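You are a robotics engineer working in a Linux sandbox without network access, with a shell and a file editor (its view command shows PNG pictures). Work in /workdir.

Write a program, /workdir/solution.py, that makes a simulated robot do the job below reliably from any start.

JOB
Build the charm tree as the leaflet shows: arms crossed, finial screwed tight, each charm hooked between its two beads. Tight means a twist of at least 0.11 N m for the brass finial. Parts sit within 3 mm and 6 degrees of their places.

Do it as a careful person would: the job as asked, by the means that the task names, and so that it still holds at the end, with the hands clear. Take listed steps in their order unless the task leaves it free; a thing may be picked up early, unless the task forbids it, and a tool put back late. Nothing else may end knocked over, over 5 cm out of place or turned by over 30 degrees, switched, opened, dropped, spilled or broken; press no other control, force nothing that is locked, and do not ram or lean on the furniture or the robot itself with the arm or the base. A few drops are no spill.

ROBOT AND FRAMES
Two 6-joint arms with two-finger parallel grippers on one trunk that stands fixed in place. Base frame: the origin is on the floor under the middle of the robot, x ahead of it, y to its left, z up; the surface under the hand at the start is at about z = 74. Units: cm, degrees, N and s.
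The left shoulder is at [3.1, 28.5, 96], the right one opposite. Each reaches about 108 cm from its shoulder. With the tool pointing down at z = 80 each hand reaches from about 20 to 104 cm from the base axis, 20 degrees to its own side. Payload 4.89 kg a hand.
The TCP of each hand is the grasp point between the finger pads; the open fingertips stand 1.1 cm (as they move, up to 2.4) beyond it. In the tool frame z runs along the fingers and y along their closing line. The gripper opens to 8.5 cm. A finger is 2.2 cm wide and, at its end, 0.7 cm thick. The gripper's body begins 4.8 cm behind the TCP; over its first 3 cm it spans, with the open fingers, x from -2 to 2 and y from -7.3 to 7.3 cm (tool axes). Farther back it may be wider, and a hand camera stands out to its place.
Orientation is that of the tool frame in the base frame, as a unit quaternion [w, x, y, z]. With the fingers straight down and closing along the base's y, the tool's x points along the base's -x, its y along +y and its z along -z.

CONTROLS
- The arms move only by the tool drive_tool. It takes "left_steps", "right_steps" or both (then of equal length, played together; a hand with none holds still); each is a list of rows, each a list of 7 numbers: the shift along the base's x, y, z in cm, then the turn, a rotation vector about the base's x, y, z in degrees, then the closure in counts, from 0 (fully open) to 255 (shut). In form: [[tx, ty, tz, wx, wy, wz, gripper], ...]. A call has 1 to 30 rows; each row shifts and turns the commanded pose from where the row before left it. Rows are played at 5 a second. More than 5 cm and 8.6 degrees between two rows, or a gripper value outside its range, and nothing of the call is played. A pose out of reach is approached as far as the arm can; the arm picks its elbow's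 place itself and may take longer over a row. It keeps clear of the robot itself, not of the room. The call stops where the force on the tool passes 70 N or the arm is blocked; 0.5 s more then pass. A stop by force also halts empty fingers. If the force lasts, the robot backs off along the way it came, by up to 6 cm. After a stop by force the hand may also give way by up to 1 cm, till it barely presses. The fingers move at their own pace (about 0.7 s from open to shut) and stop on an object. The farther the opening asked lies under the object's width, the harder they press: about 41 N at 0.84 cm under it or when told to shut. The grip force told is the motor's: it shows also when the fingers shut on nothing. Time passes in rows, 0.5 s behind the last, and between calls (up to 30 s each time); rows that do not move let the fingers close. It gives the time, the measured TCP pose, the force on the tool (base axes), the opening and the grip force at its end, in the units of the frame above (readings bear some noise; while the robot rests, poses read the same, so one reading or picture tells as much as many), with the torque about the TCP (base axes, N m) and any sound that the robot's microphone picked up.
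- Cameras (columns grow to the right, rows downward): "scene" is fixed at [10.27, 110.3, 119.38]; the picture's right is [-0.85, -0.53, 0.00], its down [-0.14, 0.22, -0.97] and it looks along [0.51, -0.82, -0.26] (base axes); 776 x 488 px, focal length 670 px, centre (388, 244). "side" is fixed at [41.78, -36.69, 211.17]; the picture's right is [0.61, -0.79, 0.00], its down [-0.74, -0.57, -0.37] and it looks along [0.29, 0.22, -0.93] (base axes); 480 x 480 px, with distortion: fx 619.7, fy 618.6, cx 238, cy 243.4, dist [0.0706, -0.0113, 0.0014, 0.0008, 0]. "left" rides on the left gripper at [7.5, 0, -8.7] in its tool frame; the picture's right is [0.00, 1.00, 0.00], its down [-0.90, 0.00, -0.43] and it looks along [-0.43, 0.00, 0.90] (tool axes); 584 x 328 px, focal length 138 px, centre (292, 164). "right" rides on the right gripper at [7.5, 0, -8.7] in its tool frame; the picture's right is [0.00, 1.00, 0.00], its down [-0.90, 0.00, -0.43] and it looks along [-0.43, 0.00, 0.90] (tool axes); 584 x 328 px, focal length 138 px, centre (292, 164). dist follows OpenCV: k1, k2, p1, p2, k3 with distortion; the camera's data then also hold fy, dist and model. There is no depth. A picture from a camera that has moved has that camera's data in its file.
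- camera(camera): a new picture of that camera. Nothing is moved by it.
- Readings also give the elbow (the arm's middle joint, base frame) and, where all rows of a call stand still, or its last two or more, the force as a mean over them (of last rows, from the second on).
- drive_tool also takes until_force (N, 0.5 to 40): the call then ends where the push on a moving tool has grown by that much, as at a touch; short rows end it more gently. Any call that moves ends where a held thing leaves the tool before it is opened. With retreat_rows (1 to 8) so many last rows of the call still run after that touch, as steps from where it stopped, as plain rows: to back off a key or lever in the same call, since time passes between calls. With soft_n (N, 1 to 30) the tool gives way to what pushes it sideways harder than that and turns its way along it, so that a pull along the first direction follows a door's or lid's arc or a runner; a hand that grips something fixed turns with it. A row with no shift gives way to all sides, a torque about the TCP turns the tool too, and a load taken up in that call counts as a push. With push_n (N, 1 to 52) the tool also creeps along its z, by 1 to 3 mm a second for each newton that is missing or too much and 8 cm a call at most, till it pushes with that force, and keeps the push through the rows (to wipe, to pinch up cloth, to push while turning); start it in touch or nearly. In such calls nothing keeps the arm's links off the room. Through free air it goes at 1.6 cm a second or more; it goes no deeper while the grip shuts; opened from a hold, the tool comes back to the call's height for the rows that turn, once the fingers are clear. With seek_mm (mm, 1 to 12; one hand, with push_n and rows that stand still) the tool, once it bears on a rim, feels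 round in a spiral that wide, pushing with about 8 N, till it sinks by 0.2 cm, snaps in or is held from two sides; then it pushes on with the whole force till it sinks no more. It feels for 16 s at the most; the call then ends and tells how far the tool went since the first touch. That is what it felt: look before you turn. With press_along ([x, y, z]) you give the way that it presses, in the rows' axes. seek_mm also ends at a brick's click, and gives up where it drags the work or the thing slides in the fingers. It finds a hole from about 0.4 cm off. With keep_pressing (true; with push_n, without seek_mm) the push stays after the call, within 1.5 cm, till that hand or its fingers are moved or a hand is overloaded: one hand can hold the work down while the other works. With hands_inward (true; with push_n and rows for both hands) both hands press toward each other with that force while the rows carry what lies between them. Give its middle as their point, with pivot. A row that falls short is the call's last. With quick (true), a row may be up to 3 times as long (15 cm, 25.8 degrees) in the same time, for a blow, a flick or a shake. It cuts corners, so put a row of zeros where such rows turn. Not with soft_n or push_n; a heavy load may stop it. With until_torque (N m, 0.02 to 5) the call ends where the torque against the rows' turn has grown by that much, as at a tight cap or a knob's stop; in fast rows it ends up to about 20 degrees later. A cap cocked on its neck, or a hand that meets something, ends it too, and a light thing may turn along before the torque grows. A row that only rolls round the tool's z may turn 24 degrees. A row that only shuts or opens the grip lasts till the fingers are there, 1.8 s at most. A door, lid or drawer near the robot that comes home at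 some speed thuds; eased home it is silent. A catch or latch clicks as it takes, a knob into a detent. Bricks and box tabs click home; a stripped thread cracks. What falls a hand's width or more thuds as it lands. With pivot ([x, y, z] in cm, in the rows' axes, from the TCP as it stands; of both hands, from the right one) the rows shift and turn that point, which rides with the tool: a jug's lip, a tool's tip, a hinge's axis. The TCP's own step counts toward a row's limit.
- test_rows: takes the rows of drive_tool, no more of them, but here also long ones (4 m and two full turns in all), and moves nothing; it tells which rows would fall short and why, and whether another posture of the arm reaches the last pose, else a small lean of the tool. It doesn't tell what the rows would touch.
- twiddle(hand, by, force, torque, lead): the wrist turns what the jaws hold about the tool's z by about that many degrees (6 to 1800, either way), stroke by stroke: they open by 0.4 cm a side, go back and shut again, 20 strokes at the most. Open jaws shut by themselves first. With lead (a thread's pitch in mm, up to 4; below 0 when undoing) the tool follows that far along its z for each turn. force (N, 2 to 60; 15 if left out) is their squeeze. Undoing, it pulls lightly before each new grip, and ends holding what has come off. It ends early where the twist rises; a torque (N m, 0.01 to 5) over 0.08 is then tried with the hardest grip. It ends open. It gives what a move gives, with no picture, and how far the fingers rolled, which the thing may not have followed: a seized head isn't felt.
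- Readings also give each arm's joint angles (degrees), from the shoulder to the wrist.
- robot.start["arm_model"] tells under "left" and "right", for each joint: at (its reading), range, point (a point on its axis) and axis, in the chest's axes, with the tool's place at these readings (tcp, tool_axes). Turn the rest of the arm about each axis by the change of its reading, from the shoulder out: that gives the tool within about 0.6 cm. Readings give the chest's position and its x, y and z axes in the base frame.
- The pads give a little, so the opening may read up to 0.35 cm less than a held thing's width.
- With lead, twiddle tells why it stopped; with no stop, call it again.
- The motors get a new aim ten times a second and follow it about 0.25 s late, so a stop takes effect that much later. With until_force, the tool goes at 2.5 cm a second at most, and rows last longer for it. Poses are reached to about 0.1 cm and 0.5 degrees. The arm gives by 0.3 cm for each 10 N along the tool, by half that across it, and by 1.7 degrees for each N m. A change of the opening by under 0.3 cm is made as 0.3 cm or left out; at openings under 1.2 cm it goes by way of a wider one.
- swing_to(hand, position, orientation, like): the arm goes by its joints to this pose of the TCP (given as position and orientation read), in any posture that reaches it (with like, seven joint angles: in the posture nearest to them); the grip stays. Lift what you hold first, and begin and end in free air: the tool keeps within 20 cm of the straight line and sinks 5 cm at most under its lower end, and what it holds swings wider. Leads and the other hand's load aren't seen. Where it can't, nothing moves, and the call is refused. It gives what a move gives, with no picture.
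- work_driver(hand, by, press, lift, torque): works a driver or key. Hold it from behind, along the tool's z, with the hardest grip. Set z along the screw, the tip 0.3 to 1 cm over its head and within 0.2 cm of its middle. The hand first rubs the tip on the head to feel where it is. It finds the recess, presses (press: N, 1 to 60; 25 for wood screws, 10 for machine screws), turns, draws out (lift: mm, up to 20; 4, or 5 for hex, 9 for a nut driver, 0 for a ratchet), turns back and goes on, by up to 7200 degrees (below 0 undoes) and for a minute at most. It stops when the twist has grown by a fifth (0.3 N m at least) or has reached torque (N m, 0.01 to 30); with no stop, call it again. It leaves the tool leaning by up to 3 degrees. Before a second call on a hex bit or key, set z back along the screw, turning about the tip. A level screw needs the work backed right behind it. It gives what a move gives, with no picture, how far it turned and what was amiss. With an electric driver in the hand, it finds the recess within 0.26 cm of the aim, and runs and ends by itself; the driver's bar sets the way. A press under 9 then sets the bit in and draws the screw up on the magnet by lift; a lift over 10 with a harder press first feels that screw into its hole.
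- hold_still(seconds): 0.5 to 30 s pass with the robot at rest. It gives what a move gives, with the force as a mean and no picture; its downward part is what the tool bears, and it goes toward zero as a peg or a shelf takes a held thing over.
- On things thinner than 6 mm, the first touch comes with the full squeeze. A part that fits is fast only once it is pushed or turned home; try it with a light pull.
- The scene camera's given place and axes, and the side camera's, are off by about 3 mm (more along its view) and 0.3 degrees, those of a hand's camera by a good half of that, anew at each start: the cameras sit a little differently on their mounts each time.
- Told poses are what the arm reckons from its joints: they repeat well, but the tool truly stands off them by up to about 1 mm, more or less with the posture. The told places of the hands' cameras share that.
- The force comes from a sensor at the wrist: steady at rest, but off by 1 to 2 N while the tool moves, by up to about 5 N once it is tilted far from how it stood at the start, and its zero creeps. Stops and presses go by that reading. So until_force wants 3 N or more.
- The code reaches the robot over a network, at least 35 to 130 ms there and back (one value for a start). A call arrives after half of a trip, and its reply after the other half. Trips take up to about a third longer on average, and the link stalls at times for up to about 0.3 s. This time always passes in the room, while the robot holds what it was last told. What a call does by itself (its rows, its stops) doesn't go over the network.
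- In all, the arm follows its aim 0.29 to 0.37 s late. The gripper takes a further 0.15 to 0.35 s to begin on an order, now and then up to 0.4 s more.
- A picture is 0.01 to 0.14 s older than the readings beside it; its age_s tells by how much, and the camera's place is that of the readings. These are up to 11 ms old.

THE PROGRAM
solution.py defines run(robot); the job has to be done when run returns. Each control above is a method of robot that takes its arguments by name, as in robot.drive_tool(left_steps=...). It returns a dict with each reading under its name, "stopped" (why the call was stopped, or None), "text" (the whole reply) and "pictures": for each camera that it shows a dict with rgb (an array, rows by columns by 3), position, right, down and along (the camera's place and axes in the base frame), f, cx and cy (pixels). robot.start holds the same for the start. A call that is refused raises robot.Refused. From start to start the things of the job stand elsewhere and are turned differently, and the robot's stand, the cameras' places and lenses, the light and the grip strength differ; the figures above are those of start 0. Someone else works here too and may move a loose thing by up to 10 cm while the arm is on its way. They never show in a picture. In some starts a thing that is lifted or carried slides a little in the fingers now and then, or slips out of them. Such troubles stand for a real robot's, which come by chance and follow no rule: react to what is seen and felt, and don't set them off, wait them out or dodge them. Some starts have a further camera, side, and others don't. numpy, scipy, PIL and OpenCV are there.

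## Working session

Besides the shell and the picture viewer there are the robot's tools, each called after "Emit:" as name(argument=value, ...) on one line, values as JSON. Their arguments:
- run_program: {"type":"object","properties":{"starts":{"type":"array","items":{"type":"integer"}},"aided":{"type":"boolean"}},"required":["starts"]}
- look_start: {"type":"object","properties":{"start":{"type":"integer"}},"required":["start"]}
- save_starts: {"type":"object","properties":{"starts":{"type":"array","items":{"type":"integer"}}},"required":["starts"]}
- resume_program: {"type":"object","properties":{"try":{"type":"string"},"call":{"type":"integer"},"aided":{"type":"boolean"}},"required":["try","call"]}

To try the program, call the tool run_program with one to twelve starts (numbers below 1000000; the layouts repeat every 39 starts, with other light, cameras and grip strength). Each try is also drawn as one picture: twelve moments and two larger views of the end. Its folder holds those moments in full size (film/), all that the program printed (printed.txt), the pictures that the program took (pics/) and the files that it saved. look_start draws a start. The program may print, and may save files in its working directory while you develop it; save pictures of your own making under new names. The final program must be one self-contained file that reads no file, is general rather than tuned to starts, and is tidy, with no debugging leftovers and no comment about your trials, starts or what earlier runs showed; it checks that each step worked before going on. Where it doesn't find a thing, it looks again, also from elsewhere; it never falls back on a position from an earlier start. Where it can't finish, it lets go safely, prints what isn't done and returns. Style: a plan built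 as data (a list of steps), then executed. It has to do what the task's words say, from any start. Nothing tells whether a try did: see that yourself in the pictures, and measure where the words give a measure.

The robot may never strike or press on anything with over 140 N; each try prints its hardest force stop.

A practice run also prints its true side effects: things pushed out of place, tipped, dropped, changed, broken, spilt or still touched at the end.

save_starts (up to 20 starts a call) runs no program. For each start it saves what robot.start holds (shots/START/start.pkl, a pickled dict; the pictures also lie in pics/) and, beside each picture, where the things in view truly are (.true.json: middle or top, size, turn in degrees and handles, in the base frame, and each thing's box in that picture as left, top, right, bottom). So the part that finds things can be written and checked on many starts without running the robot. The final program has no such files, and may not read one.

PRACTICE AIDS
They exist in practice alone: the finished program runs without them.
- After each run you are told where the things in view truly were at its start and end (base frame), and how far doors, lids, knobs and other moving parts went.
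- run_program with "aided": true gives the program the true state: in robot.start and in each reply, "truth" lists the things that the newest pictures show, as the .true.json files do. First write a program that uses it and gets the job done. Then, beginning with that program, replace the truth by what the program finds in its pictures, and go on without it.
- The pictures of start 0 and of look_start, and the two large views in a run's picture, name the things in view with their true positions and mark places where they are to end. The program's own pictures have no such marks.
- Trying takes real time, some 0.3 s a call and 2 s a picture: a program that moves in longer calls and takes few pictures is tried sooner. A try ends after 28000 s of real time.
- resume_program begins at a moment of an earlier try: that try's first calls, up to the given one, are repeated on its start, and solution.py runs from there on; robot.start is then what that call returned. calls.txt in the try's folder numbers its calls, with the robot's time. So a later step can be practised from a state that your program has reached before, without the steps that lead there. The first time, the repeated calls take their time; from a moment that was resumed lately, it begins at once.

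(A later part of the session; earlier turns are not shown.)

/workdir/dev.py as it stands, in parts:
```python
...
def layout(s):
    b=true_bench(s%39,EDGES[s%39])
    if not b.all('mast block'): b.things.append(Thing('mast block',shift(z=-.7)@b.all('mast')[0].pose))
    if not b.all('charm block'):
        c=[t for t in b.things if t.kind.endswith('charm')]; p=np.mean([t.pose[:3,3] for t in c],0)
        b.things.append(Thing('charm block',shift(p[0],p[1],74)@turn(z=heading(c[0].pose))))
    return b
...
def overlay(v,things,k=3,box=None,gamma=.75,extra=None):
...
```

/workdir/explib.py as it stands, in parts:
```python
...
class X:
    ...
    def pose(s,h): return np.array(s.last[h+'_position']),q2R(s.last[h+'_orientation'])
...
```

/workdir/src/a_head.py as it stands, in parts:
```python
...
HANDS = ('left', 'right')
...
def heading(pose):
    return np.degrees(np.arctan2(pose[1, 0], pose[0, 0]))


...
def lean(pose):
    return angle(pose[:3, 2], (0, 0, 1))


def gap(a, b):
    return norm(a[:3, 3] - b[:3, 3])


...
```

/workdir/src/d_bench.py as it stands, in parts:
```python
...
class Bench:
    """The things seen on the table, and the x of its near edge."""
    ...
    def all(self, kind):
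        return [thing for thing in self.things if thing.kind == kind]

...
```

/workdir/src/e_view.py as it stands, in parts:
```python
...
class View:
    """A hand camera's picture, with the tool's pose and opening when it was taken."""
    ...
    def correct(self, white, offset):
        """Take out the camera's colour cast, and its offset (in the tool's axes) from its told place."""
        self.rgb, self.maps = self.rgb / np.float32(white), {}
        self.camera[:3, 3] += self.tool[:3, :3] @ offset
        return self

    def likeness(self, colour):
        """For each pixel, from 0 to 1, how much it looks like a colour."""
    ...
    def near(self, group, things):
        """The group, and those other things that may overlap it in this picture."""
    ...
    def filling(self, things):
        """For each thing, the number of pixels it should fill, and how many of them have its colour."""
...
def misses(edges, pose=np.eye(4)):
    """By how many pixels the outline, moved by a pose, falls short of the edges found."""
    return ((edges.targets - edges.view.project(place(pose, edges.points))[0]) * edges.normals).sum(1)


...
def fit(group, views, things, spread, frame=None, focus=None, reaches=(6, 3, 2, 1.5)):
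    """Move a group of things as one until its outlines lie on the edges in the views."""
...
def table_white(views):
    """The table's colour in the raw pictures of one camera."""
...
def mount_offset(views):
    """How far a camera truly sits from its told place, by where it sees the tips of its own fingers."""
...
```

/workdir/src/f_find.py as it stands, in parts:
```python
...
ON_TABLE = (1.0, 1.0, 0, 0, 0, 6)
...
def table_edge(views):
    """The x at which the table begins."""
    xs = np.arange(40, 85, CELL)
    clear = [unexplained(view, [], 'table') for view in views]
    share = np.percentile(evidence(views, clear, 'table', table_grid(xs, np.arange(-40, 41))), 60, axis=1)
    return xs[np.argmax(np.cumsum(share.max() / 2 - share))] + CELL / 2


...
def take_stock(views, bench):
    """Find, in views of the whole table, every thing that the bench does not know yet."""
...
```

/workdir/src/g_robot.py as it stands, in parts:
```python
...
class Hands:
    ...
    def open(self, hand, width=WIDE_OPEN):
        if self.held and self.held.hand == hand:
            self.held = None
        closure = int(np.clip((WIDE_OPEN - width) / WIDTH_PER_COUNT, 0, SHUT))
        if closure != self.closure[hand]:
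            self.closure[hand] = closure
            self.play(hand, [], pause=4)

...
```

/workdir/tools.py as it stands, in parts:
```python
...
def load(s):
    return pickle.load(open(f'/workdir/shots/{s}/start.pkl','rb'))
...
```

```bash
cd /workdir && cat src/e_view.py src/f_find.py
```

```text
# ---------------------------------------------------------------------------------------------------
# Pictures, and the fitting of models to them
# ---------------------------------------------------------------------------------------------------

Shape = namedtuple('Shape', 'thing colour flat corners pixels')
Edges = namedtuple('Edges', 'view points normals targets weights')

# A colour is a set of ramps over log(red / green), log(blue / green) and log(brightness), with the
# table's colour as white: (weights of the three, where the ramp is 0, where it is 1).
COLOURS = {
    'dark': [((0, 0, 1), -0.15, -0.7), ((1, 0, 0), 0.3, 0.15), ((1, 0, 0), -0.35, -0.2), ((0, 1, 0), -0.45, -0.2),
             ((0, 1, 0), 0.4, 0.25)],
    'red': [((1, 0.4, 0), 0.17, 0.45)],
    'green': [((1, 0, 0), -0.06, -0.22), ((0, 1, 0), 0.0, -0.12)],
    'blue': [((-1, 1, 0), 0.15, 0.35), ((0, 1, 0), 0.05, 0.2)],
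    'yellow': [((1, 1, 0), -0.12, -0.4), ((1, 0, 0), -0.08, 0.04), ((0, 0, 1), -1.0, -0.6)],
    'gold': [((1.2, 1, 0), -0.02, -0.18), ((1, 0, 0), -0.08, 0.03), ((0, 0, 1), -1.5, -1.0)],
    'wood': [((0, 1, 0), -0.06, -0.2), ((1, 0, 0), 0.03, 0.1), ((1, 0, 0), 0.42, 0.3), ((1.2, 1, 0), -0.32, -0.18)],
    'table': [((1, 0, 0), 0.12, 0.06), ((0, 1, 0), -0.16, -0.08), ((0, 0, 1), -0.6, -0.35)],
}


def camera_pose(picture):
    pose = np.eye(4)
    pose[:3] = np.c_[picture['right'], picture['down'], picture['along'], picture['position']]
    return pose


def sample(image, pixels):
    """An image's values at an array of pixels; 0 outside it."""
    grid = np.reshape(pixels, (-1, np.shape(pixels)[-2], 2)).astype(np.float32)
    return cv2.remap(image, grid, None, cv2.INTER_LINEAR).reshape(np.shape(pixels)[:-1] + image.shape[2:])


def table_grid(xs, ys, z=TABLE):
    return np.dstack([*np.meshgrid(xs, ys, indexing='ij'), np.full((len(xs), len(ys)), z)])


class View:
    """A hand camera's picture, with the tool's pose and opening when it was taken."""

    def __init__(self, picture, tool, width):
        self.picture, self.tool, self.width = picture, tool, width
        self.camera, self.size = camera_pose(picture), picture['rgb'].shape[:2]
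        self.rgb, self.maps = cv2.GaussianBlur(picture['rgb'].astype(np.float32), (3, 3), 0.5), {}

    def correct(self, white, offset):
        """Take out the camera's colour cast, and its offset (in the tool's axes) from its told place."""
        self.rgb, self.maps = self.rgb / np.float32(white), {}
        self.camera[:3, 3] += self.tool[:3, :3] @ offset
        return self

    def likeness(self, colour):
        """For each pixel, from 0 to 1, how much it looks like a colour."""
        if colour not in self.maps:
            logs = np.log(self.rgb + 0.03)
            features = np.dstack([logs[..., 0] - logs[..., 1], logs[..., 2] - logs[..., 1], logs.max(2)])
            ramps = [(features @ np.float32(weights) - zero) / (one - zero) for weights, zero, one in COLOURS[colour]]
            self.maps[colour] = np.clip(np.min(ramps, axis=0), 0, 1)
        return self.maps[colour]

    def project(self, points):
        """Pixels and depths of points in the base frame."""
        local = (points - self.camera[:3, 3]) @ self.camera[:3, :3]
        centre = self.picture['cx'] - 0.5, self.picture['cy'] - 0.5
        return self.picture['f'] * local[..., :2] / np.maximum(local[..., 2:], 0.3) + centre, local[..., 2]

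    def outline(self, thing, solid, points):
        pixels, depths = self.project(points)
        if depths.min() < 0.5 or (pixels.max(0) < 0).any() or (pixels.min(0) > self.size[::-1]).any():
            return None
        hull = cv2.convexHull(pixels.astype(np.float32), returnPoints=False)[:, 0]
        return Shape(thing, solid.colour, solid.flat, points[hull], pixels[hull])

    def near(self, group, things):
        """The group, and those other things that may overlap it in this picture."""
        def bounds(thing):
            balls = thing.balls()
            pixels, depths = self.project(balls[:, :3])
            radii = 3 + 2 * self.picture['f'] * balls[:, 3:] / np.maximum(depths[:, None], 2)
            return np.r_[(pixels - radii).min(0), -(pixels + radii).max(0)]

        own = np.min([bounds(thing) for thing in group], axis=0)
        return group + [thing for thing in things if thing not in group and (bounds(thing) + np.roll(own, 2) < 0).all()]

    def draw(self, things):
        """The outlines of all solids from back to front, and an image of which of them each pixel shows."""
        layers = []
        for thing in things:
            covers = np.vstack([other.balls() for other in things if other is not thing] + [(0, 0, 0, 0)])
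            for solid in thing.model.solids:
                points = place(thing.pose, solid.points)
                middle = points.mean(0)
                if solid.flat:
                    layers.append((0, points[:, 2].max(), thing, solid, points))
                elif thing.kind != 'mast' or apart(np.array([(*middle, 0)]), covers) > 0:
                    between = abs((points - self.tool[:3, 3]) @ self.tool[:3, 1]).max() < self.width / 2 + 0.6
                    layers.append((3 if between else 1, -norm(middle - self.camera[:3, 3]), thing, solid, points))
        for index, limits in enumerate(gripper_boxes(self.width)[:5]):
            for side in (-1, 1):
                solid = box('dark', limits[0:2], side * limits[2:4], limits[4:6])
                layers.append((2 if index < 3 else 4, 0, None, solid, place(self.tool, solid.points)))
        shapes = [self.outline(*layer[2:]) for layer in sorted(layers, key=lambda layer: layer[:2])]
        shapes = [shape for shape in shapes if shape]
        shown = np.full(self.size, -1, np.int16)
        for index, shape in enumerate(shapes):
            cv2.fillConvexPoly(shown, np.round(shape.pixels * 16).astype(np.int32), index, shift=4)
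        return shapes, shown

    def rim(self, shape):
        """Points along a shape's outline that lie in the picture, with their pixels and outward normals."""
        sides = np.roll(shape.pixels, -1, axis=0) - shape.pixels
        lengths = norm(sides, axis=1) + 1e-9
        ends = np.cumsum(lengths)
        at = np.arange(0.5, ends[-1], 1.5)
        side = np.searchsorted(ends, at)
        share = 1 - (ends[side] - at) / lengths[side]
        points = shape.corners[side] + share[:, None] * (np.roll(shape.corners, -1, axis=0) - shape.corners)[side]
        normals = (sides / lengths[:, None])[side][:, ::-1] * (1, -1)
        pixels = self.project(points)[0]
        inside = ((pixels > 4) & (pixels < np.subtract(self.size[::-1], 5))).all(1)
        return points[inside], pixels[inside], normals[inside]

    def find_edges(self, colour, points, pixels, normals, reach):
        """Where, along each normal and within reach, the colour gives way to something else."""
        steps = np.arange(-reach - 1.5, reach + 1.6, 0.5)
        probes = pixels[:, None] + normals[:, None] * steps[:, None]
        rgb, like = sample(self.rgb, probes), sample(self.likeness(colour), probes)
        slope = norm(rgb[:, 2:] - rgb[:, :-2], axis=2) / (0.35 + rgb[:, 1:-1].max(2))
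        score = slope[:, 2:-2] * np.clip(like[:, :-6] - like[:, 6:], 0, 1) * np.exp(-0.5 * (steps[3:-3] / reach) ** 2)
        around = score.argmax(1)[:, None] + np.arange(5)
        peak = np.take_along_axis(slope, around, 1)
        peak = np.maximum(peak - 0.6 * peak.max(1, keepdims=True), 0) + 1e-9
        found = (steps[1:-1][around] * peak).sum(1) / peak.sum(1)
        return Edges(self, points, normals, pixels + normals * found[:, None], np.minimum(score.max(1) / 0.06, 1))

    def edges(self, group, things, reach):
        """The edges found for the visible outlines of a group of things."""
        shapes, shown = self.draw(self.near(group, things))
        colours = np.array([shape.colour for shape in shapes] + ['table'])
        rims = {}
        for index, shape in enumerate(shapes):
            if shape.thing in group:
                points, pixels, normals = self.rim(shape)
                inner, outer = (shown[tuple(np.round(pixels + out * normals).astype(int).T[::-1])] for out in (-0.7, 1.8))
                clear = (inner <= index) & (outer < index) & (colours[outer] != shape.colour)
                if clear.any():
                    rims.setdefault(shape.colour, []).append((points[clear], pixels[clear], normals[clear]))
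        return [self.find_edges(colour, *map(np.vstack, zip(*parts)), reach) for colour, parts in rims.items()]

    def filling(self, things):
        """For each thing, the number of pixels it should fill, and how many of them have its colour."""
        shapes, shown = self.draw(things)
        seen = shown >= 0
        counts = np.bincount(shown[seen], minlength=len(shapes))
        sums = {colour: np.bincount(shown[seen], self.likeness(colour)[seen], len(shapes))
                for colour in {shape.colour for shape in shapes}}
        totals = {thing: np.zeros(2) for thing in things}
        for index, shape in enumerate(shapes):
            if shape.thing:
                totals[shape.thing] += counts[index], sums[shape.colour][index]
        return totals


def misses(edges, pose=np.eye(4)):
    """By how many pixels the outline, moved by a pose, falls short of the edges found."""
    return ((edges.targets - edges.view.project(place(pose, edges.points))[0]) * edges.normals).sum(1)


def best_move(found, frame, spread, so_far, scale, focus=None):
    """The small move (shift and turn in a frame) that brings outlines onto their edges.

    spread is how far each of the six may be expected to go, so_far how far they have gone.
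    Edges near the focus, if there is one, count the most.
    """
    def moved(move):
        return frame @ stepped(np.eye(4), move) @ inv(frame)

    free = np.flatnonzero(spread)
    start = np.concatenate([misses(edges) for edges in found])
    slopes = np.array([start - np.concatenate([misses(edges, moved(unit * 0.01)) for edges in found])
                       for unit in np.eye(6)[free]]).T / 0.01
    weights = np.concatenate([edges.weights for edges in found])
    if focus is not None:
        weights = weights / (1 + (norm(np.vstack([edges.points for edges in found]) - focus, axis=1) / 7) ** 2)
    prior, move = 1 / np.square(np.take(spread, free)), np.zeros(6)
    for _ in range(6):
        trusted = slopes.T * weights / (1 + ((start - slopes @ move[free]) / scale) ** 2)
        move[free] = np.linalg.solve(trusted @ slopes + np.diag(prior), trusted @ start - prior * so_far[free])
    return move, moved(move)


def fit(group, views, things, spread, frame=None, focus=None, reaches=(6, 3, 2, 1.5)):
    """Move a group of things as one until its outlines lie on the edges in the views."""
    frame = shift(*group[0].pose[:3, 3]) if frame is None else frame
    so_far = np.zeros(6)
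    for reach in reaches:
        found = [edges for view in views for edges in view.edges(group, things, reach)]
        if not found:
            return
        move, pose = best_move(found, frame, spread, so_far, reach / 3, focus)
        so_far, frame = so_far + move, shift(*(place(pose, frame[:3, 3]) - frame[:3, 3])) @ frame
        for thing in group:
            thing.pose = pose @ thing.pose


def match(group, views, things):
    """From 0 to 1, how well a group's colours and outline agree with the views; None if it is hidden."""
    filled, outlined = np.zeros(2), np.zeros(2)
    for view in views:
        totals = view.filling(view.near(group, things))
        filled += sum(totals[thing] for thing in group)
        for edges in view.edges(group, things, 2):
            outlined += len(edges.points), (edges.weights * np.exp(-0.5 * (misses(edges) / 0.9) ** 2)).sum()
    if filled[0] < 15 or outlined[0] < 6:
        return None
    return filled[1] / filled[0] * outlined[1] / outlined[0]


def table_white(views):
    """The table's colour in the raw pictures of one camera."""
    grid = table_grid(np.arange(70, 100), np.arange(-40, 41))
    colours = []
    for view in views:
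        pixels = view.project(grid)[0]
        colours.append(sample(view.rgb, pixels)[sample(np.float32(view.draw([])[1] < 0), pixels) > 0.99])
    colours = np.vstack(colours)
    return np.median(colours[colours[:, 2] > np.percentile(colours[:, 2], 25)], axis=0)


def mount_offset(views):
    """How far a camera truly sits from its told place, by where it sees the tips of its own fingers."""
    offset = np.zeros(3)
    for reach in (6, 3, 2, 2):
        found = []
        for view, side in product(views, (-1, 1)):
            face, tip = side * view.width / 2, fingertip(view.width) - 0.2
            pad = box('dark', 1.1, (face, face + side * 0.6), (tip - 3.6, tip))
            points, pixels, normals = view.rim(view.outline(None, pad, place(view.tool, pad.points - offset)))
            local = place(inv(view.tool), points) + offset
            bare = (local[:, 2] > tip - 0.6) | ((local[:, 0] < 0) & (local[:, 2] > tip - 3.0))
            edges = view.find_edges('dark', points[bare], pixels[bare], normals[bare], reach)
            found.append(edges._replace(view=views[0], points=place(views[0].camera @ inv(view.camera), edges.points)))
        offset -= best_move(found, views[0].tool, (0.3, 0.3, 0.3, 0, 0, 0), np.r_[-offset, 0, 0, 0], reach / 3)[0][:3]
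    return offset


# ---------------------------------------------------------------------------------------------------
# Finding things on the table
# ---------------------------------------------------------------------------------------------------

CELL = 0.5
ON_TABLE = (1.0, 1.0, 0, 0, 0, 6)
LEAST_MATCH = {'foot': 0.35, 'mast': 0.3, 'arm': 0.22, 'spacer': 0.22, 'finial': 0.25, 'mast block': 0.4,
               'charm block': 0.4, **{colour + ' charm': 0.13 for colour in CHARMS}}
STOCK = {'foot': 1, 'mast': 1, **{colour + ' charm': 2 for colour in ('green', 'blue', 'red', 'yellow')},
         'arm': 2, 'charm block': 1, 'mast block': 1, 'spacer': 1, 'finial': 1}


def evidence(views, clear, colour, points):
    """How much the views in which points are in the clear agree that they have a colour."""
    total, weight = 0, 0.4
    for view, mask in zip(views, clear):
        pixels, depths = view.project(points)
        seen = sample(mask, pixels) * (depths > 1)
        total, weight = total + seen * sample(view.likeness(colour), pixels), weight + seen
    return total / weight


def unexplained(view, things, colour):
    """A mask of where something else of a colour could be seen, beside the things already known."""
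    shapes, shown = view.draw(things)
    taken = np.array([not shape.flat or shape.colour == colour for shape in shapes] + [False])
    return 1 - cv2.dilate(np.float32(taken[shown]), np.ones((3, 3)))


def table_edge(views):
    """The x at which the table begins."""
    xs = np.arange(40, 85, CELL)
    clear = [unexplained(view, [], 'table') for view in views]
    share = np.percentile(evidence(views, clear, 'table', table_grid(xs, np.arange(-40, 41))), 60, axis=1)
    return xs[np.argmax(np.cumsum(share.max() / 2 - share))] + CELL / 2


def guesses(kind, rest, views, bench, count=4):
    """The likeliest poses of a thing in one way of resting, by the colours at its marks."""
    marks = MODELS[kind].marks
    xs, ys = np.arange(bench.edge, bench.edge + 62, CELL), np.arange(-62, 62, CELL)
    clear = {colour: [unexplained(view, bench.things, colour) for view in views] for colour in dict(marks)}
    maps, scores = {}, []
    for yaw in rest.yaws:
        score = 0
        for colour, point in marks:
            x, y, z = np.round(place(turn(z=yaw) @ rest.pose, point) / CELL).astype(int)
            if (colour, z) not in maps:
                maps[colour, z] = np.pad(evidence(views, clear[colour], colour, table_grid(xs, ys, TABLE + z * CELL)), 30)
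            score = score + maps[colour, z][30 + x:, 30 + y:][:len(xs), :len(ys)]
        scores.append(cv2.GaussianBlur(score / len(marks), (0, 0), 0.8))
    best, found = np.max(scores, axis=0), []
    while len(found) < count and best.max() > max(0.15, 0.5 * np.max(scores)):
        i, k = np.unravel_index(best.argmax(), best.shape)
        yaw = rest.yaws[np.argmax([score[i, k] for score in scores])]
        found.append(shift(xs[i], ys[k], TABLE) @ turn(z=yaw) @ rest.pose)
        best[max(i - 5, 0):i + 6, max(k - 5, 0):k + 6] = 0
    return found


def find(kind, views, bench):
    """A thing of a kind that the bench does not know yet, or None."""
    for rest in MODELS[kind].rests:
        best, best_match = None, LEAST_MATCH[kind]
        for pose in guesses(kind, rest, views, bench):
            thing = Thing(kind, pose)
            fit([thing], views, bench.things, ON_TABLE, reaches=(4, 2))
            agreement = match([thing], views, bench.things) or 0
            if agreement > best_match:
                best, best_match = thing, agreement
        if best:
            return best
    return None


def square_up(foot, views):
    """Turn the foot's pose so that its socket's rim and hole lie where the shading changes."""
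    def contrast(pose):
        total = 0
        for view, yaw, (half, across) in product(views, range(0, 360, 90), ((2.0, 0.35), (0.73, 0.3))):
            pairs = [[(half + side * across, y, 3.6) for y in np.linspace(-0.8, 0.8, 9) * half] for side in (-1, 1)]
            inner, outer = sample(view.rgb, view.project(place(pose @ turn(z=yaw), pairs))[0])[..., 1]
            total += np.sqrt(abs(inner - outer) + 0.01).sum()
        return total

    foot.pose = max((foot.pose @ turn(z=yaw) for yaw in range(-44, 46, 2)), key=contrast)


def hook_showing(charms, views, things):
    """How well the hooks of some charms lie on what looks like gold."""
    total = 0
    for view in views:
        shapes, shown = view.draw(view.near(charms, things))
        hooks = np.array([shape.thing in charms and shape.colour == 'gold' for shape in shapes] + [False])
        total += (view.likeness('gold')[hooks[shown]] - 0.3).sum()
    return total


def face_hooks(charms, yaws, views, things):
    """Give standing charms the one heading, of those offered, in which their hooks show best."""
    def face(yaw):
        for charm in charms:
            charm.pose = shift(*charm.pose[:3, 3]) @ turn(z=yaw)
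        return hook_showing(charms, views, things)

    face(max(yaws, key=face))


def take_stock(views, bench):
    """Find, in views of the whole table, every thing that the bench does not know yet."""
    new = []
    for kind, count in STOCK.items():
        for _ in range(count - len(bench.all(kind))):
            thing = find(kind, views, bench)
            if thing:
                bench.things.append(thing)
                new.append(thing)
    for mast, block in product(bench.loose('mast'), bench.all('mast block')):
        if gap(mast.pose, block.pose) < 2 and lean(mast.pose) < 10:
            mast.pose = shift(*mast.pose[:3, 3]) @ turn(z=heading(block.pose))
    standing = [thing for thing in new if thing.kind.endswith('charm') and lean(thing.pose) < 10]
    if standing:
        yaws = [heading(block.pose) + yaw for block in bench.all('charm block') for yaw in range(0, 360, 90)]
        face_hooks(standing, yaws or range(0, 360, 15), views, bench.things)
    for thing in new:
        fit([thing], views, bench.things, (0.5, 0.5, 0, 0, 0, 0.5), reaches=(2, 1.5))
        if thing.kind == 'foot':
            square_up(thing, views)
```

```bash
cd /workdir && cat src/g_robot.py src/y_plan.py src/z_rec.py src/z_survey.py dev.py lib.py build.py
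```

```text
# ---------------------------------------------------------------------------------------------------
# Moving and looking
# ---------------------------------------------------------------------------------------------------

Hold = namedtuple('Hold', 'hand thing grip')

WIDE_OPEN, WIDTH_PER_COUNT, SHUT = 8.52, 0.0335, 255
PARKED = {'left': shift(52, 44, 113) @ DOWN, 'right': shift(52, -44, 113) @ DOWN}
LOOKOUTS = [('right', shift(71, -24, 110) @ DOWN), ('right', shift(91, -16, 108) @ turn(y=-15) @ DOWN),
            ('left', shift(71, 32, 110) @ DOWN), ('left', shift(93, 34, 108) @ turn(y=-20) @ DOWN),
            ('left', shift(93, 10, 109) @ turn(y=-20) @ DOWN), ('left', shift(72, 6, 110) @ DOWN)]


class Hands:
    """The robot's two hands and their cameras, with the bench that they must keep clear of."""

    def __init__(self, robot):
        self.robot, self.readings = robot, dict(robot.start)
        self.closure = dict.fromkeys(HANDS, 0)
        self.bench, self.held, self.lenses = Bench(edge=50.0), None, {}

    def tool(self, hand):
        w, x, y, z = self.readings[hand + '_orientation']
        pose = shift(*self.readings[hand + '_position'])
        pose[:3, :3] = Rotation.from_quat([x, y, z, w]).as_matrix()
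        return pose

    def width(self, hand):
        return self.readings[hand + '_grip_width']

    def note(self, reply):
        """Keep a reply's readings; gives why the call was stopped, if it was."""
        self.readings.update(reply)
        if self.held:
            self.held.thing.pose = self.tool(self.held.hand) @ inv(self.held.grip)
        return reply['stopped']

    def play(self, hand, poses, pause=1, **guard):
        """Drive a hand from where it truly stands through poses; gives why it stopped early, if it did."""
        poses = [self.tool(hand), *poses]
        steps = [step_between(a, b) for a, b in zip(poses, poses[1:])] + [np.zeros(6)] * pause
        rows = [[*map(float, step), self.closure[hand]] for step in steps]
        for first in range(0, len(rows), 30):
            stopped = self.note(self.robot.drive_tool(**{hand + '_steps': rows[first:first + 30]}, **guard))
            if stopped:
                return stopped
        return None

    def slide(self, hand, pose, stride=1.5, **guard):
        """A short straight move."""
        return self.play(hand, line(self.tool(hand), pose, stride), **guard)

    def open(self, hand, width=WIDE_OPEN):
        if self.held and self.held.hand == hand:
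            self.held = None
        closure = int(np.clip((WIDE_OPEN - width) / WIDTH_PER_COUNT, 0, SHUT))
        if closure != self.closure[hand]:
            self.closure[hand] = closure
            self.play(hand, [], pause=4)

    def shut(self, hand):
        self.closure[hand] = SHUT
        self.play(hand, [], pause=5)

    def way_to(self, hand, goal):
        other = HANDS[hand == 'left']
        carried = [self.held.thing] if self.held and self.held.hand == hand else []
        obstacles = np.vstack([self.bench.balls(carried), ARMS[other].balls(self.tool(other))])
        load = carried[0].balls(inv(self.held.grip)) if carried else None
        return ARMS[hand].route(self.tool(hand), goal, self.width(hand), obstacles, self.bench.edge, load)

    def go(self, hand, goal):
        """Bring a hand to a pose by a clear way."""
        way = self.way_to(hand, goal)
        if way is None:
            raise Setback(f'the {hand} hand has no clear way')
        poses, last = [], self.tool(hand)
        for pose, following in zip(way, way[1:]):
            step = step_between(last, following)
            if norm(step[:3]) > 3.6 or norm(step[3:]) > 8.0:
                poses += line(last, pose, 4.5, 8.4)
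                last = pose
        stopped = self.play(hand, poses + line(last, goal, 4.5, 8.4))
        if stopped or gap(self.tool(hand), goal) > 1.0:
            raise Setback(f'the {hand} hand did not arrive: {stopped}')

    def park(self, hand):
        if gap(self.tool(hand), PARKED[hand]) > 2:
            self.go(hand, PARKED[hand])

    def look(self, hand):
        picture = self.robot.camera(camera=hand)['pictures'][hand]
        view = View(picture, self.tool(hand), self.width(hand))
        return view.correct(*self.lenses[hand]) if hand in self.lenses else view

    def look_around(self, offset=np.eye(4)):
        """Views of the whole table from both hands; the first ones also calibrate the cameras."""
        views = {hand: [] for hand in HANDS}
        for hand, pose in LOOKOUTS:
            self.park(HANDS[hand == 'left'])
            self.go(hand, offset @ pose)
            self.open(hand)
            views[hand].append(self.look(hand))
        for hand in set(HANDS) - set(self.lenses):
            white = table_white(views[hand])
            offset = mount_offset([view.correct(white, np.zeros(3)) for view in views[hand]])
            self.lenses[hand] = white, offset
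            for view in views[hand]:
                view.correct(1, offset)
        return views['left'] + views['right']


Step = namedtuple('Step', 'name kind seat way')

HOOKING = [shift(-4, 0, 2.25), shift(-0.8, 0, 2.25), shift(-0.3, 0, 1.85), shift(0, 0, 1.25), shift(0, 0, 0.08)]
LOWER, UPPER = shift(z=16.1), shift(z=21.5) @ turn(z=90)

PLAN = [Step('foot', 'foot', np.eye(4), SETTING),
        Step('mast', 'mast', shift(z=1.7), sinking(3.2, 1.9, 0)),
        Step('lower arm', 'arm', LOWER, sinking(9.0, 7.0, 0.8)),
        Step('spacer', 'spacer', shift(z=17.5), sinking(7.6, 5.3, 0)),
        Step('upper arm', 'arm', UPPER, sinking(3.6, 1.3, 0)),
        Step('finial', 'finial', shift(z=22.9), sinking(2.2, 1.1, 0.6))]
for colour, arm, reach, way in (('yellow', LOWER, 5.6, 90), ('red', LOWER, 11.2, 90), ('green', UPPER, 5.6, -90), ('blue', UPPER, 11.2, -90)):
    PLAN += [Step(colour, colour + ' charm', arm @ shift(side * reach, 0, 0.33) @ turn(z=way), HOOKING) for side in (1, -1)]


import pickle as _pk, sys as _sys
_n=[0]
def _look(self, hand):
    r=self.robot.camera(camera=hand); picture=r['pictures'][hand]
    f=_sys._getframe(1); tag=f.f_code.co_name+'-'+f.f_back.f_code.co_name
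    _n[0]+=1
    st=[(t.kind,t.pose,t.seat) for t in self.bench.things]
    held=None if not self.held else (self.held.hand,self.bench.things.index(self.held.thing),self.held.grip)
    _pk.dump(dict(picture=picture,tool=self.tool(hand),width=self.width(hand),hand=hand,truth=r.get('truth'),tag=tag,things=st,held=held,edge=self.bench.edge,lenses=self.lenses,time=self.readings['time']),open(f'v{_n[0]:03d}.pkl','wb'))
    self.truth=r.get('truth')
    view = View(picture, self.tool(hand), self.width(hand))
    return view.correct(*self.lenses[hand]) if hand in self.lenses else view
Hands.look=_look


def run(robot):
    import time
    h=Hands(robot); t=time.time()
    views=h.look_around(); print(h.lenses, h.readings['time'], time.time()-t)
from lib import *
import tools
KINDS={'round black foot':'foot','red mast':'mast','beaded arm':'arm','red spacer':'spacer','brass finial':'finial','mast block':'mast block','charm block':'charm block','yellow pouch charm':'yellow charm','red ball charm':'red charm','green pouch charm':'green charm','blue ball charm':'blue charm'}
def true_thing(t):
    k=KINDS[t['name']]; c=t['centre']; z=c[2]-t['size'][2]/2
    if k.endswith('charm'): z+=10.0
    return Thing(k,shift(c[0],c[1],z)@turn(z=t['yaw']))
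def true_bench(s,edge):
    return Bench([true_thing(t) for t in tools.truth(s) if t['name'] in KINDS],edge)
import json
EDGES={int(k):v for k,v in json.load(open('/workdir/edges.json')).items()}
def layout(s):
    b=true_bench(s%39,EDGES[s%39])
    if not b.all('mast block'): b.things.append(Thing('mast block',shift(z=-.7)@b.all('mast')[0].pose))
    if not b.all('charm block'):
        c=[t for t in b.things if t.kind.endswith('charm')]; p=np.mean([t.pose[:3,3] for t in c],0)
        b.things.append(Thing('charm block',shift(p[0],p[1],74)@turn(z=heading(c[0].pose))))
    return b
def tool_of(d,h):
    T=np.eye(4); T[:3,:3]=Rotation.from_quat(d[h+'_orientation'],scalar_first=True).as_matrix(); T[:3,3]=d[h+'_position']; return T
def overlay(v,things,k=3,box=None,gamma=.75,extra=None):
    shapes,shown=v.draw(things)
    im=cv2.resize(np.clip((v.picture['rgb']/255.)**gamma*255,0,255).astype(np.uint8),None,fx=k,fy=k,interpolation=cv2.INTER_CUBIC)
    for i,s in enumerate(shapes):
        if s.thing is not None and (shown==i).any(): cv2.polylines(im,[((s.pixels+.5)*k*16-8).astype(np.int32)],True,(0,255,255),1,cv2.LINE_AA,4)
    if extra is not None:
        for p,c in extra:
            for q in p: cv2.circle(im,tuple(((q+.5)*k).astype(int)),1,c,-1)
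    if box is not None: im=im[max(0,int(box[1]*k)):int(box[3]*k),max(0,int(box[0]*k)):int(box[2]*k)]
    return im
import glob as _g
for _f in sorted(_g.glob('/workdir/src/[a-y]_*.py')): exec(compile(open(_f).read(),_f,'exec'))
import sys,glob,os
mode=sys.argv[1] if len(sys.argv)>1 else 'final'
files=[f for f in sorted(glob.glob('/workdir/src/[a-y]_*.py'))]
def text(extra=()): return ''.join(open(f).read() for f in files+[f'/workdir/src/{e}.py' for e in extra])
if __name__=='__main__':
    open('/workdir/solution.py','w').write(text(sys.argv[1:] if mode!='final' else ()))
```

```bash
cd /workdir && ls runs/ && ls runs/010_start0 && cat > t_find.py <<'EOF'
import sys,glob,pickle,time,os
from dev import *
def load_views(folder,n=6):
    recs=[pickle.load(open(f,'rb')) for f in sorted(glob.glob(folder+'/v0*.pkl'))[:n]]
    views={h:[View(r['picture'],r['tool'],r['width']) for r in recs if r['hand']==h] for h in HANDS}
    lenses={}
    for h in HANDS:
        white=table_white(views[h]); off=mount_offset([v.correct(white,np.zeros(3)) for v in views[h]])
        lenses[h]=white,off
        for v in views[h]: v.correct(1,off)
    return views['left']+views['right'],lenses,recs
def compare(bench,true):
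    out=[];used=set()
    for t in true.things:
        c=[x for x in bench.all(t.kind) if id(x) not in used]
        if not c: out.append(f'MISSING {t.kind}');continue
        x=min(c,key=lambda x:gap(x.pose,t.pose)); used.add(id(x))
        d=x.pose[:3,3]-t.pose[:3,3]
        sym={'foot':90,'mast':90,'arm':180,'mast block':90,'charm block':180}.get(t.kind,360)
        dy=(heading(x.pose)-heading(t.pose)+sym/2)%sym-sym/2
        if t.kind in('spacer','finial'): dy=0
        out.append((t.kind,d,dy,lean(x.pose)))
    return out
if __name__=='__main__':
    for folder in sys.argv[1:]:
        s=int(folder.split('start')[1])
        t0=time.time()
        views,lenses,recs=load_views(folder)
        b=Bench(edge=table_edge(views)); take_stock(views,b)
        true=layout(s)
        res=compare(b,true)
        print(s,'edge',b.edge,true.edge,'t %.1f'%(time.time()-t0), 'mean',np.round(np.mean([r[1] for r in res if not isinstance(r,str) and norm(r[1])<1],0),2))
        for r in res:
            if isinstance(r,str): print('   ',r)
            elif norm(r[1])>0.35 or abs(r[2])>3 or r[3]>1: print('   ',r[0],np.round(r[1],2),round(r[2],1),round(r[3]))
EOF
export OMP_NUM_THREADS=1; (python3 t_find.py runs/010_start{0,4,6,9,10,13} > v/f1.txt 2>&1 &  python3 t_find.py runs/010_start{14,21,24,28,38} > v/f2.txt 2>&1; wait); cat v/f1.txt v/f2.txt
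```

```text
003_start0
004_start16
005_start16
006_start16
007_start16
008_start16
009_start16
010_start0
010_start1
010_start10
010_start13
010_start14
010_start21
010_start24
010_start28
010_start38
010_start4
010_start6
010_start9
calls.txt
film
film.png
pics
printed.txt
solution.py
v001.pkl
v002.pkl
v003.pkl
v004.pkl
v005.pkl
v006.pkl
0 edge 59.25 59.0 t 4.1 mean [ 0.14 -0.01  0.  ]
    mast [ 0.14 -0.04  0.05] -18.3 0
    blue charm [20.92  2.46  0.  ] -0.2 0
    MISSING blue charm
    MISSING mast block
4 edge 63.75 64.0 t 4.3 mean [ 0.02 -0.07  0.  ]
    foot [-0.12 -0.06  0.  ] 5.3 0
    arm [0.23 0.28 0.  ] -0.3 0
    MISSING mast block
6 edge 58.75 59.0 t 4.7 mean [0.1  0.15 0.  ]
    foot [0.01 0.18 0.  ] 3.1 0
    arm [0.17 0.34 0.  ] -0.2 0
    arm [0.26 0.25 0.  ] -0.5 0
    finial [0.23 0.32 0.  ] 0 0
    MISSING charm block
    MISSING mast block
9 edge 63.75 64.0 t 4.5 mean [ 0.04 -0.09  0.  ]
    mast [ 0.15 -0.02  0.05] 15.9 0
    yellow charm [-0.04 -0.08  0.  ] 6.9 0
    yellow charm [ 0.03 -0.06  0.  ] 7.0 0
    red charm [ 0.03 -0.12  0.  ] 7.0 0
    red charm [ 0.03 -0.18  0.  ] 7.0 0
    green charm [ 0.02 -0.17  0.  ] 6.9 0
    green charm [0.08 0.03 0.  ] 7.0 0
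    blue charm [-0.02 -0.19  0.  ] 7.0 0
    blue charm [-0.02 -0.23  0.  ] 6.9 0
    mast block [ -3.45 -38.16   0.  ] 20.9 0
    charm block [ -4.14 -42.2    0.  ] 7.0 0
10 edge 68.75 69.0 t 4.4 mean [-0.03  0.06  0.01]
    MISSING blue charm
    MISSING blue charm
13 edge 64.25 64.0 t 4.5 mean [ 0.17 -0.17  0.01]
    red charm [ 0.35 -0.26  0.  ] -0.4 0
    red charm [ 0.24 -0.48  0.  ] -0.3 0
    MISSING blue charm
    MISSING blue charm
14 edge 64.25 64.0 t 3.8 mean [ 0.11 -0.05  0.  ]
    foot [0.03 0.04 0.  ] 6.6 0
    blue charm [21.17 -1.3   0.  ] -0.4 0
    MISSING blue charm
    MISSING mast block
21 edge 64.25 64.0 t 3.6 mean [0.23 0.03 0.  ]
    mast [0.32 0.03 0.05] -3.5 0
    spacer [0.38 0.01 0.  ] 0 0
    MISSING blue charm
    MISSING blue charm
    finial [0.39 0.19 0.  ] 0 0
    MISSING mast block
24 edge 64.25 64.0 t 4.5 mean [ 0.11 -0.23  0.  ]
    mast [ 0.12 -0.14  0.05] -16.4 0
    red charm [ 0.25 -0.29  0.  ] -0.4 0
    red charm [ 0.15 -0.39  0.  ] -0.4 0
    blue charm [ 0.24 -0.34  0.  ] -0.4 0
    blue charm [ 0.19 -0.43  0.  ] -0.4 0
    MISSING mast block
28 edge 64.25 64.0 t 4.7 mean [ 0.11 -0.04  0.  ]
    red charm [ 0.25 -0.33  0.  ] -0.3 0
    MISSING mast block
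38 edge 59.25 59.0 t 4.2 mean [0.26 0.04 0.  ]
    mast [0.07 0.03 0.05] -19.7 0
    blue charm [19.14  8.99  0.  ] -0.6 0
    MISSING blue charm
    finial [0.49 0.18 0.  ] 0 0
    MISSING mast block
```

```bash
cd /workdir && cat > t_show.py <<'EOF'
import sys
from t_find import *
folder=sys.argv[1]; cols=sys.argv[2:]
views,lenses,recs=load_views(folder)
ims=[]
for v in views:
    im=np.clip(v.rgb*170,0,255).astype(np.uint8)
    ims.append(im)
    for c in cols: ims.append(np.repeat((v.likeness(c)*255).astype(np.uint8)[...,None],3,2))
n=1+len(cols)
rows=[np.hstack(ims[i:i+n]) for i in range(0,len(ims),n)]
cv2.imwrite('v/a.png',np.vstack(rows[:4])[...,::-1])
EOF
python3 t_show.py runs/010_start0 blue wood
```

```text
(no output)
```

View /workdir/v/a.png

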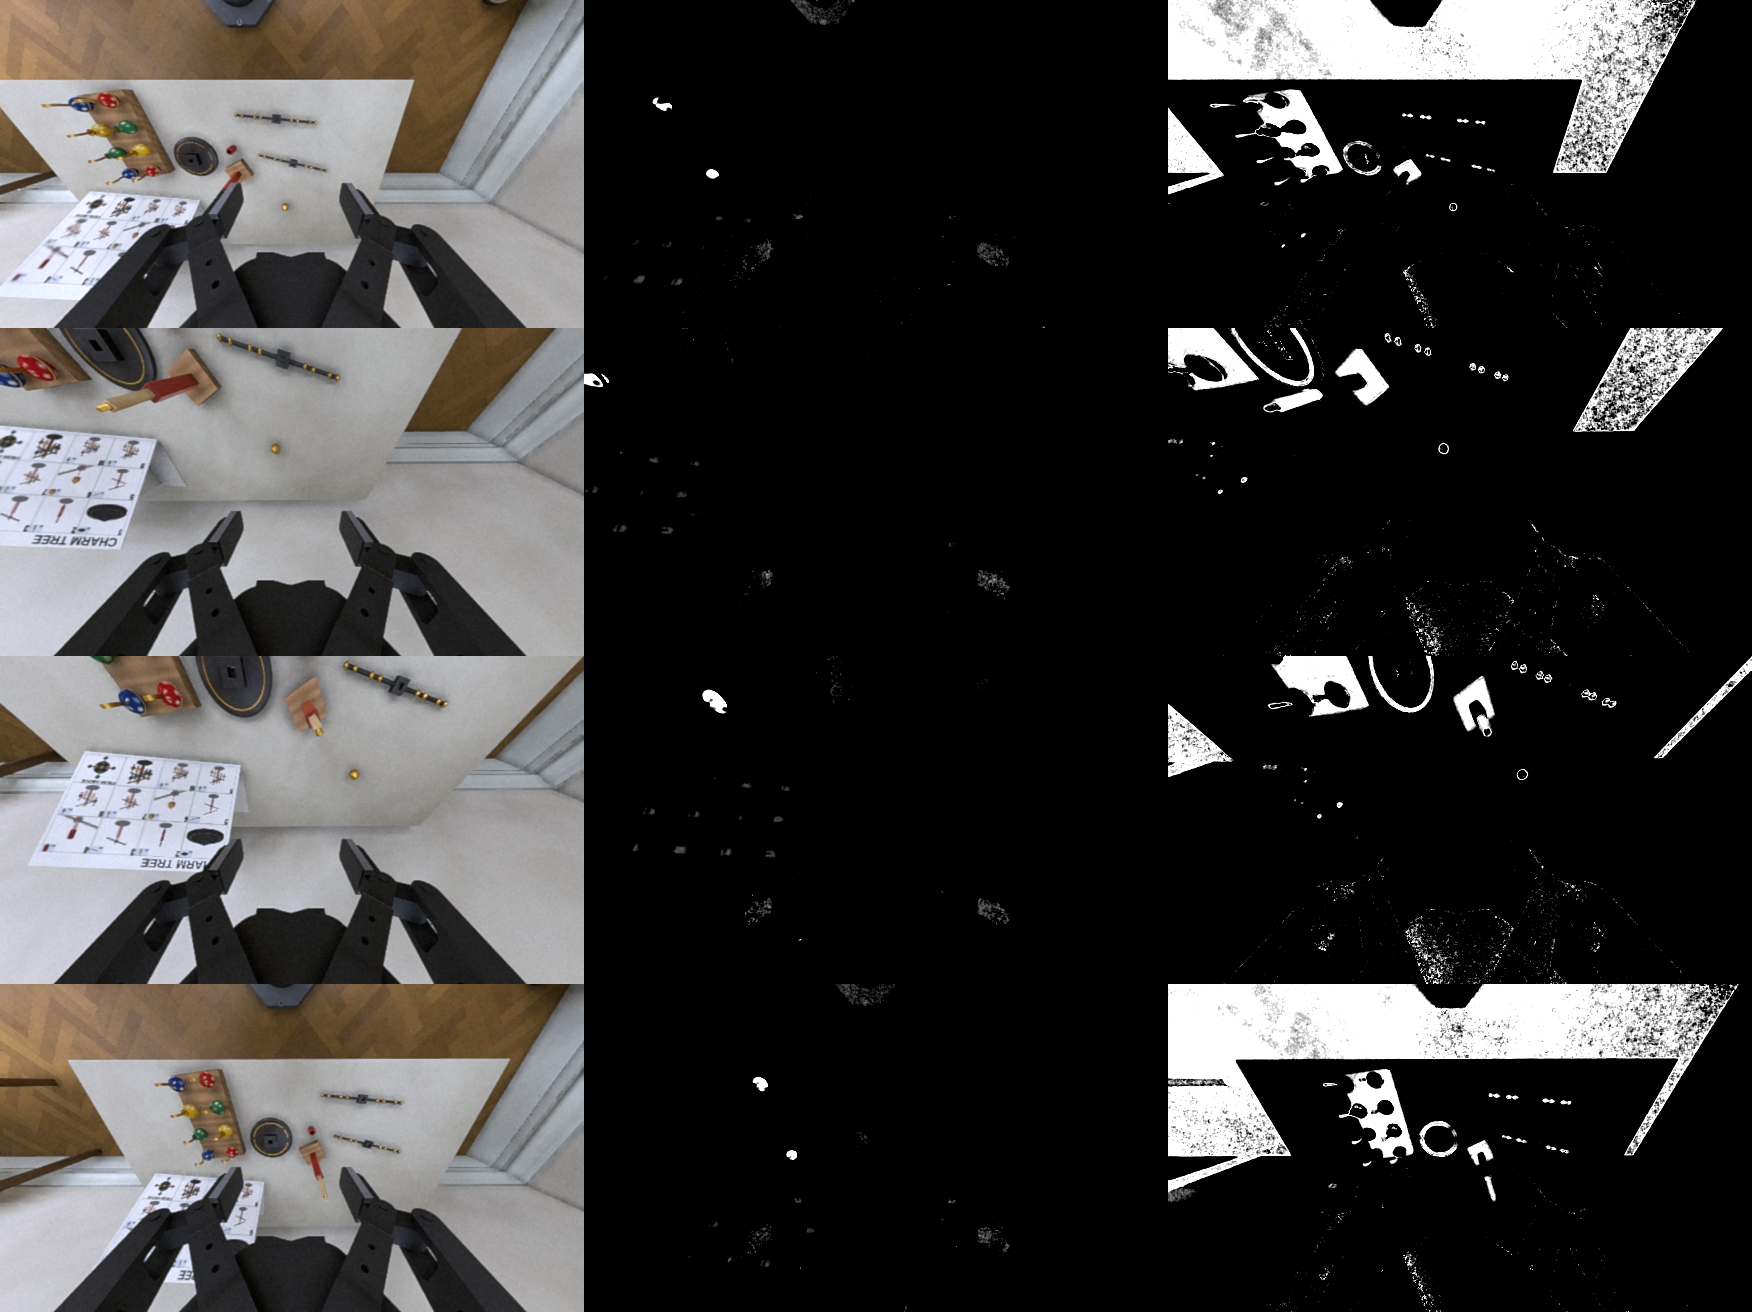

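```bash
cd /workdir && cat > t_scores.py <<'EOF'
import sys
from t_find import *
import lib
def match2(group, views, things):
    filled, outlined = np.zeros(2), np.zeros(2)
    for view in views:
        totals = view.filling(view.near(group, things))
        filled += sum(totals[thing] for thing in group)
        for edges in view.edges(group, things, 2):
            outlined += len(edges.points), (edges.weights * np.exp(-0.5 * (misses(edges) / 0.9) ** 2)).sum()
    return filled[1]/max(filled[0],1), outlined[1]/max(outlined[0],1)
for folder in sys.argv[1:]:
    s=int(folder.split('start')[1])
    views,lenses,recs=load_views(folder)
    b=layout(s)
    out=[]
    for t in b.things:
        fit([t],views,b.things,ON_TABLE,reaches=(4,2))
    print(s,' '.join('%s %.2f/%.2f'%(t.kind[:2]+t.kind.split()[-1][:1],*match2([t],views,b.things)) for t in sorted(b.things,key=lambda t:t.kind)))
    if s==0:
        cv2.imwrite('v/a.png',np.vstack([overlay(views[i],b.things,4,bx) for i,bx in ((0,(20,70,350,220)),(3,(120,70,450,220)))])[...,::-1])
EOF
python3 t_scores.py runs/010_start{0,4,6,10,13,21}
```

```text
0 ara 0.56/0.75 ara 0.69/0.73 blc 0.43/0.51 blc 0.54/0.57 chb 0.92/0.88 fif 0.77/0.92 fof 0.87/0.78 grc 0.68/0.71 grc 0.73/0.61 mam 0.83/0.73 mab 0.89/0.88 rec 0.72/0.70 rec 0.72/0.63 sps 0.73/0.76 yec 0.87/0.67 yec 0.69/0.74
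4 ara 0.61/0.75 ara 0.63/0.66 blc 0.49/0.59 blc 0.52/0.54 chb 0.94/0.83 fif 0.81/0.72 fof 0.86/0.70 grc 0.68/0.67 grc 0.74/0.61 mam 0.77/0.80 mab 0.85/0.90 rec 0.73/0.69 rec 0.67/0.60 sps 0.66/0.76 yec 0.87/0.63 yec 0.78/0.66
6 ara 0.71/0.72 ara 0.53/0.80 blc 0.43/0.47 blc 0.49/0.44 chb 0.93/0.81 fif 0.76/0.84 fof 0.80/0.77 grc 0.67/0.61 grc 0.66/0.63 mam 0.78/0.76 mab 0.86/0.87 rec 0.68/0.57 rec 0.71/0.55 sps 0.66/0.76 yec 0.88/0.61 yec 0.76/0.58
10 ara 0.66/0.78 ara 0.71/0.73 blc 0.49/0.41 blc 0.39/0.37 chb 0.93/0.80 fif 0.74/0.83 fof 0.84/0.72 grc 0.62/0.57 grc 0.77/0.59 mam 0.76/0.73 mab 0.84/0.85 rec 0.71/0.54 rec 0.66/0.54 sps 0.72/0.75 yec 0.89/0.70 yec 0.71/0.53
13 ara 0.57/0.79 ara 0.68/0.71 blc 0.47/0.30 blc 0.41/0.32 chb 0.91/0.71 fif 0.73/0.83 fof 0.86/0.64 grc 0.54/0.51 grc 0.75/0.51 mam 0.79/0.71 mab 0.82/0.87 rec 0.67/0.44 rec 0.61/0.48 sps 0.55/0.70 yec 0.85/0.55 yec 0.68/0.47
21 ara 0.56/0.80 ara 0.69/0.73 blc 0.39/0.39 blc 0.44/0.46 chb 0.92/0.88 fif 0.76/0.89 fof 0.86/0.73 grc 0.67/0.58 grc 0.72/0.59 mam 0.80/0.66 mab 0.87/0.86 rec 0.68/0.59 rec 0.69/0.60 sps 0.64/0.71 yec 0.87/0.65 yec 0.76/0.57
```

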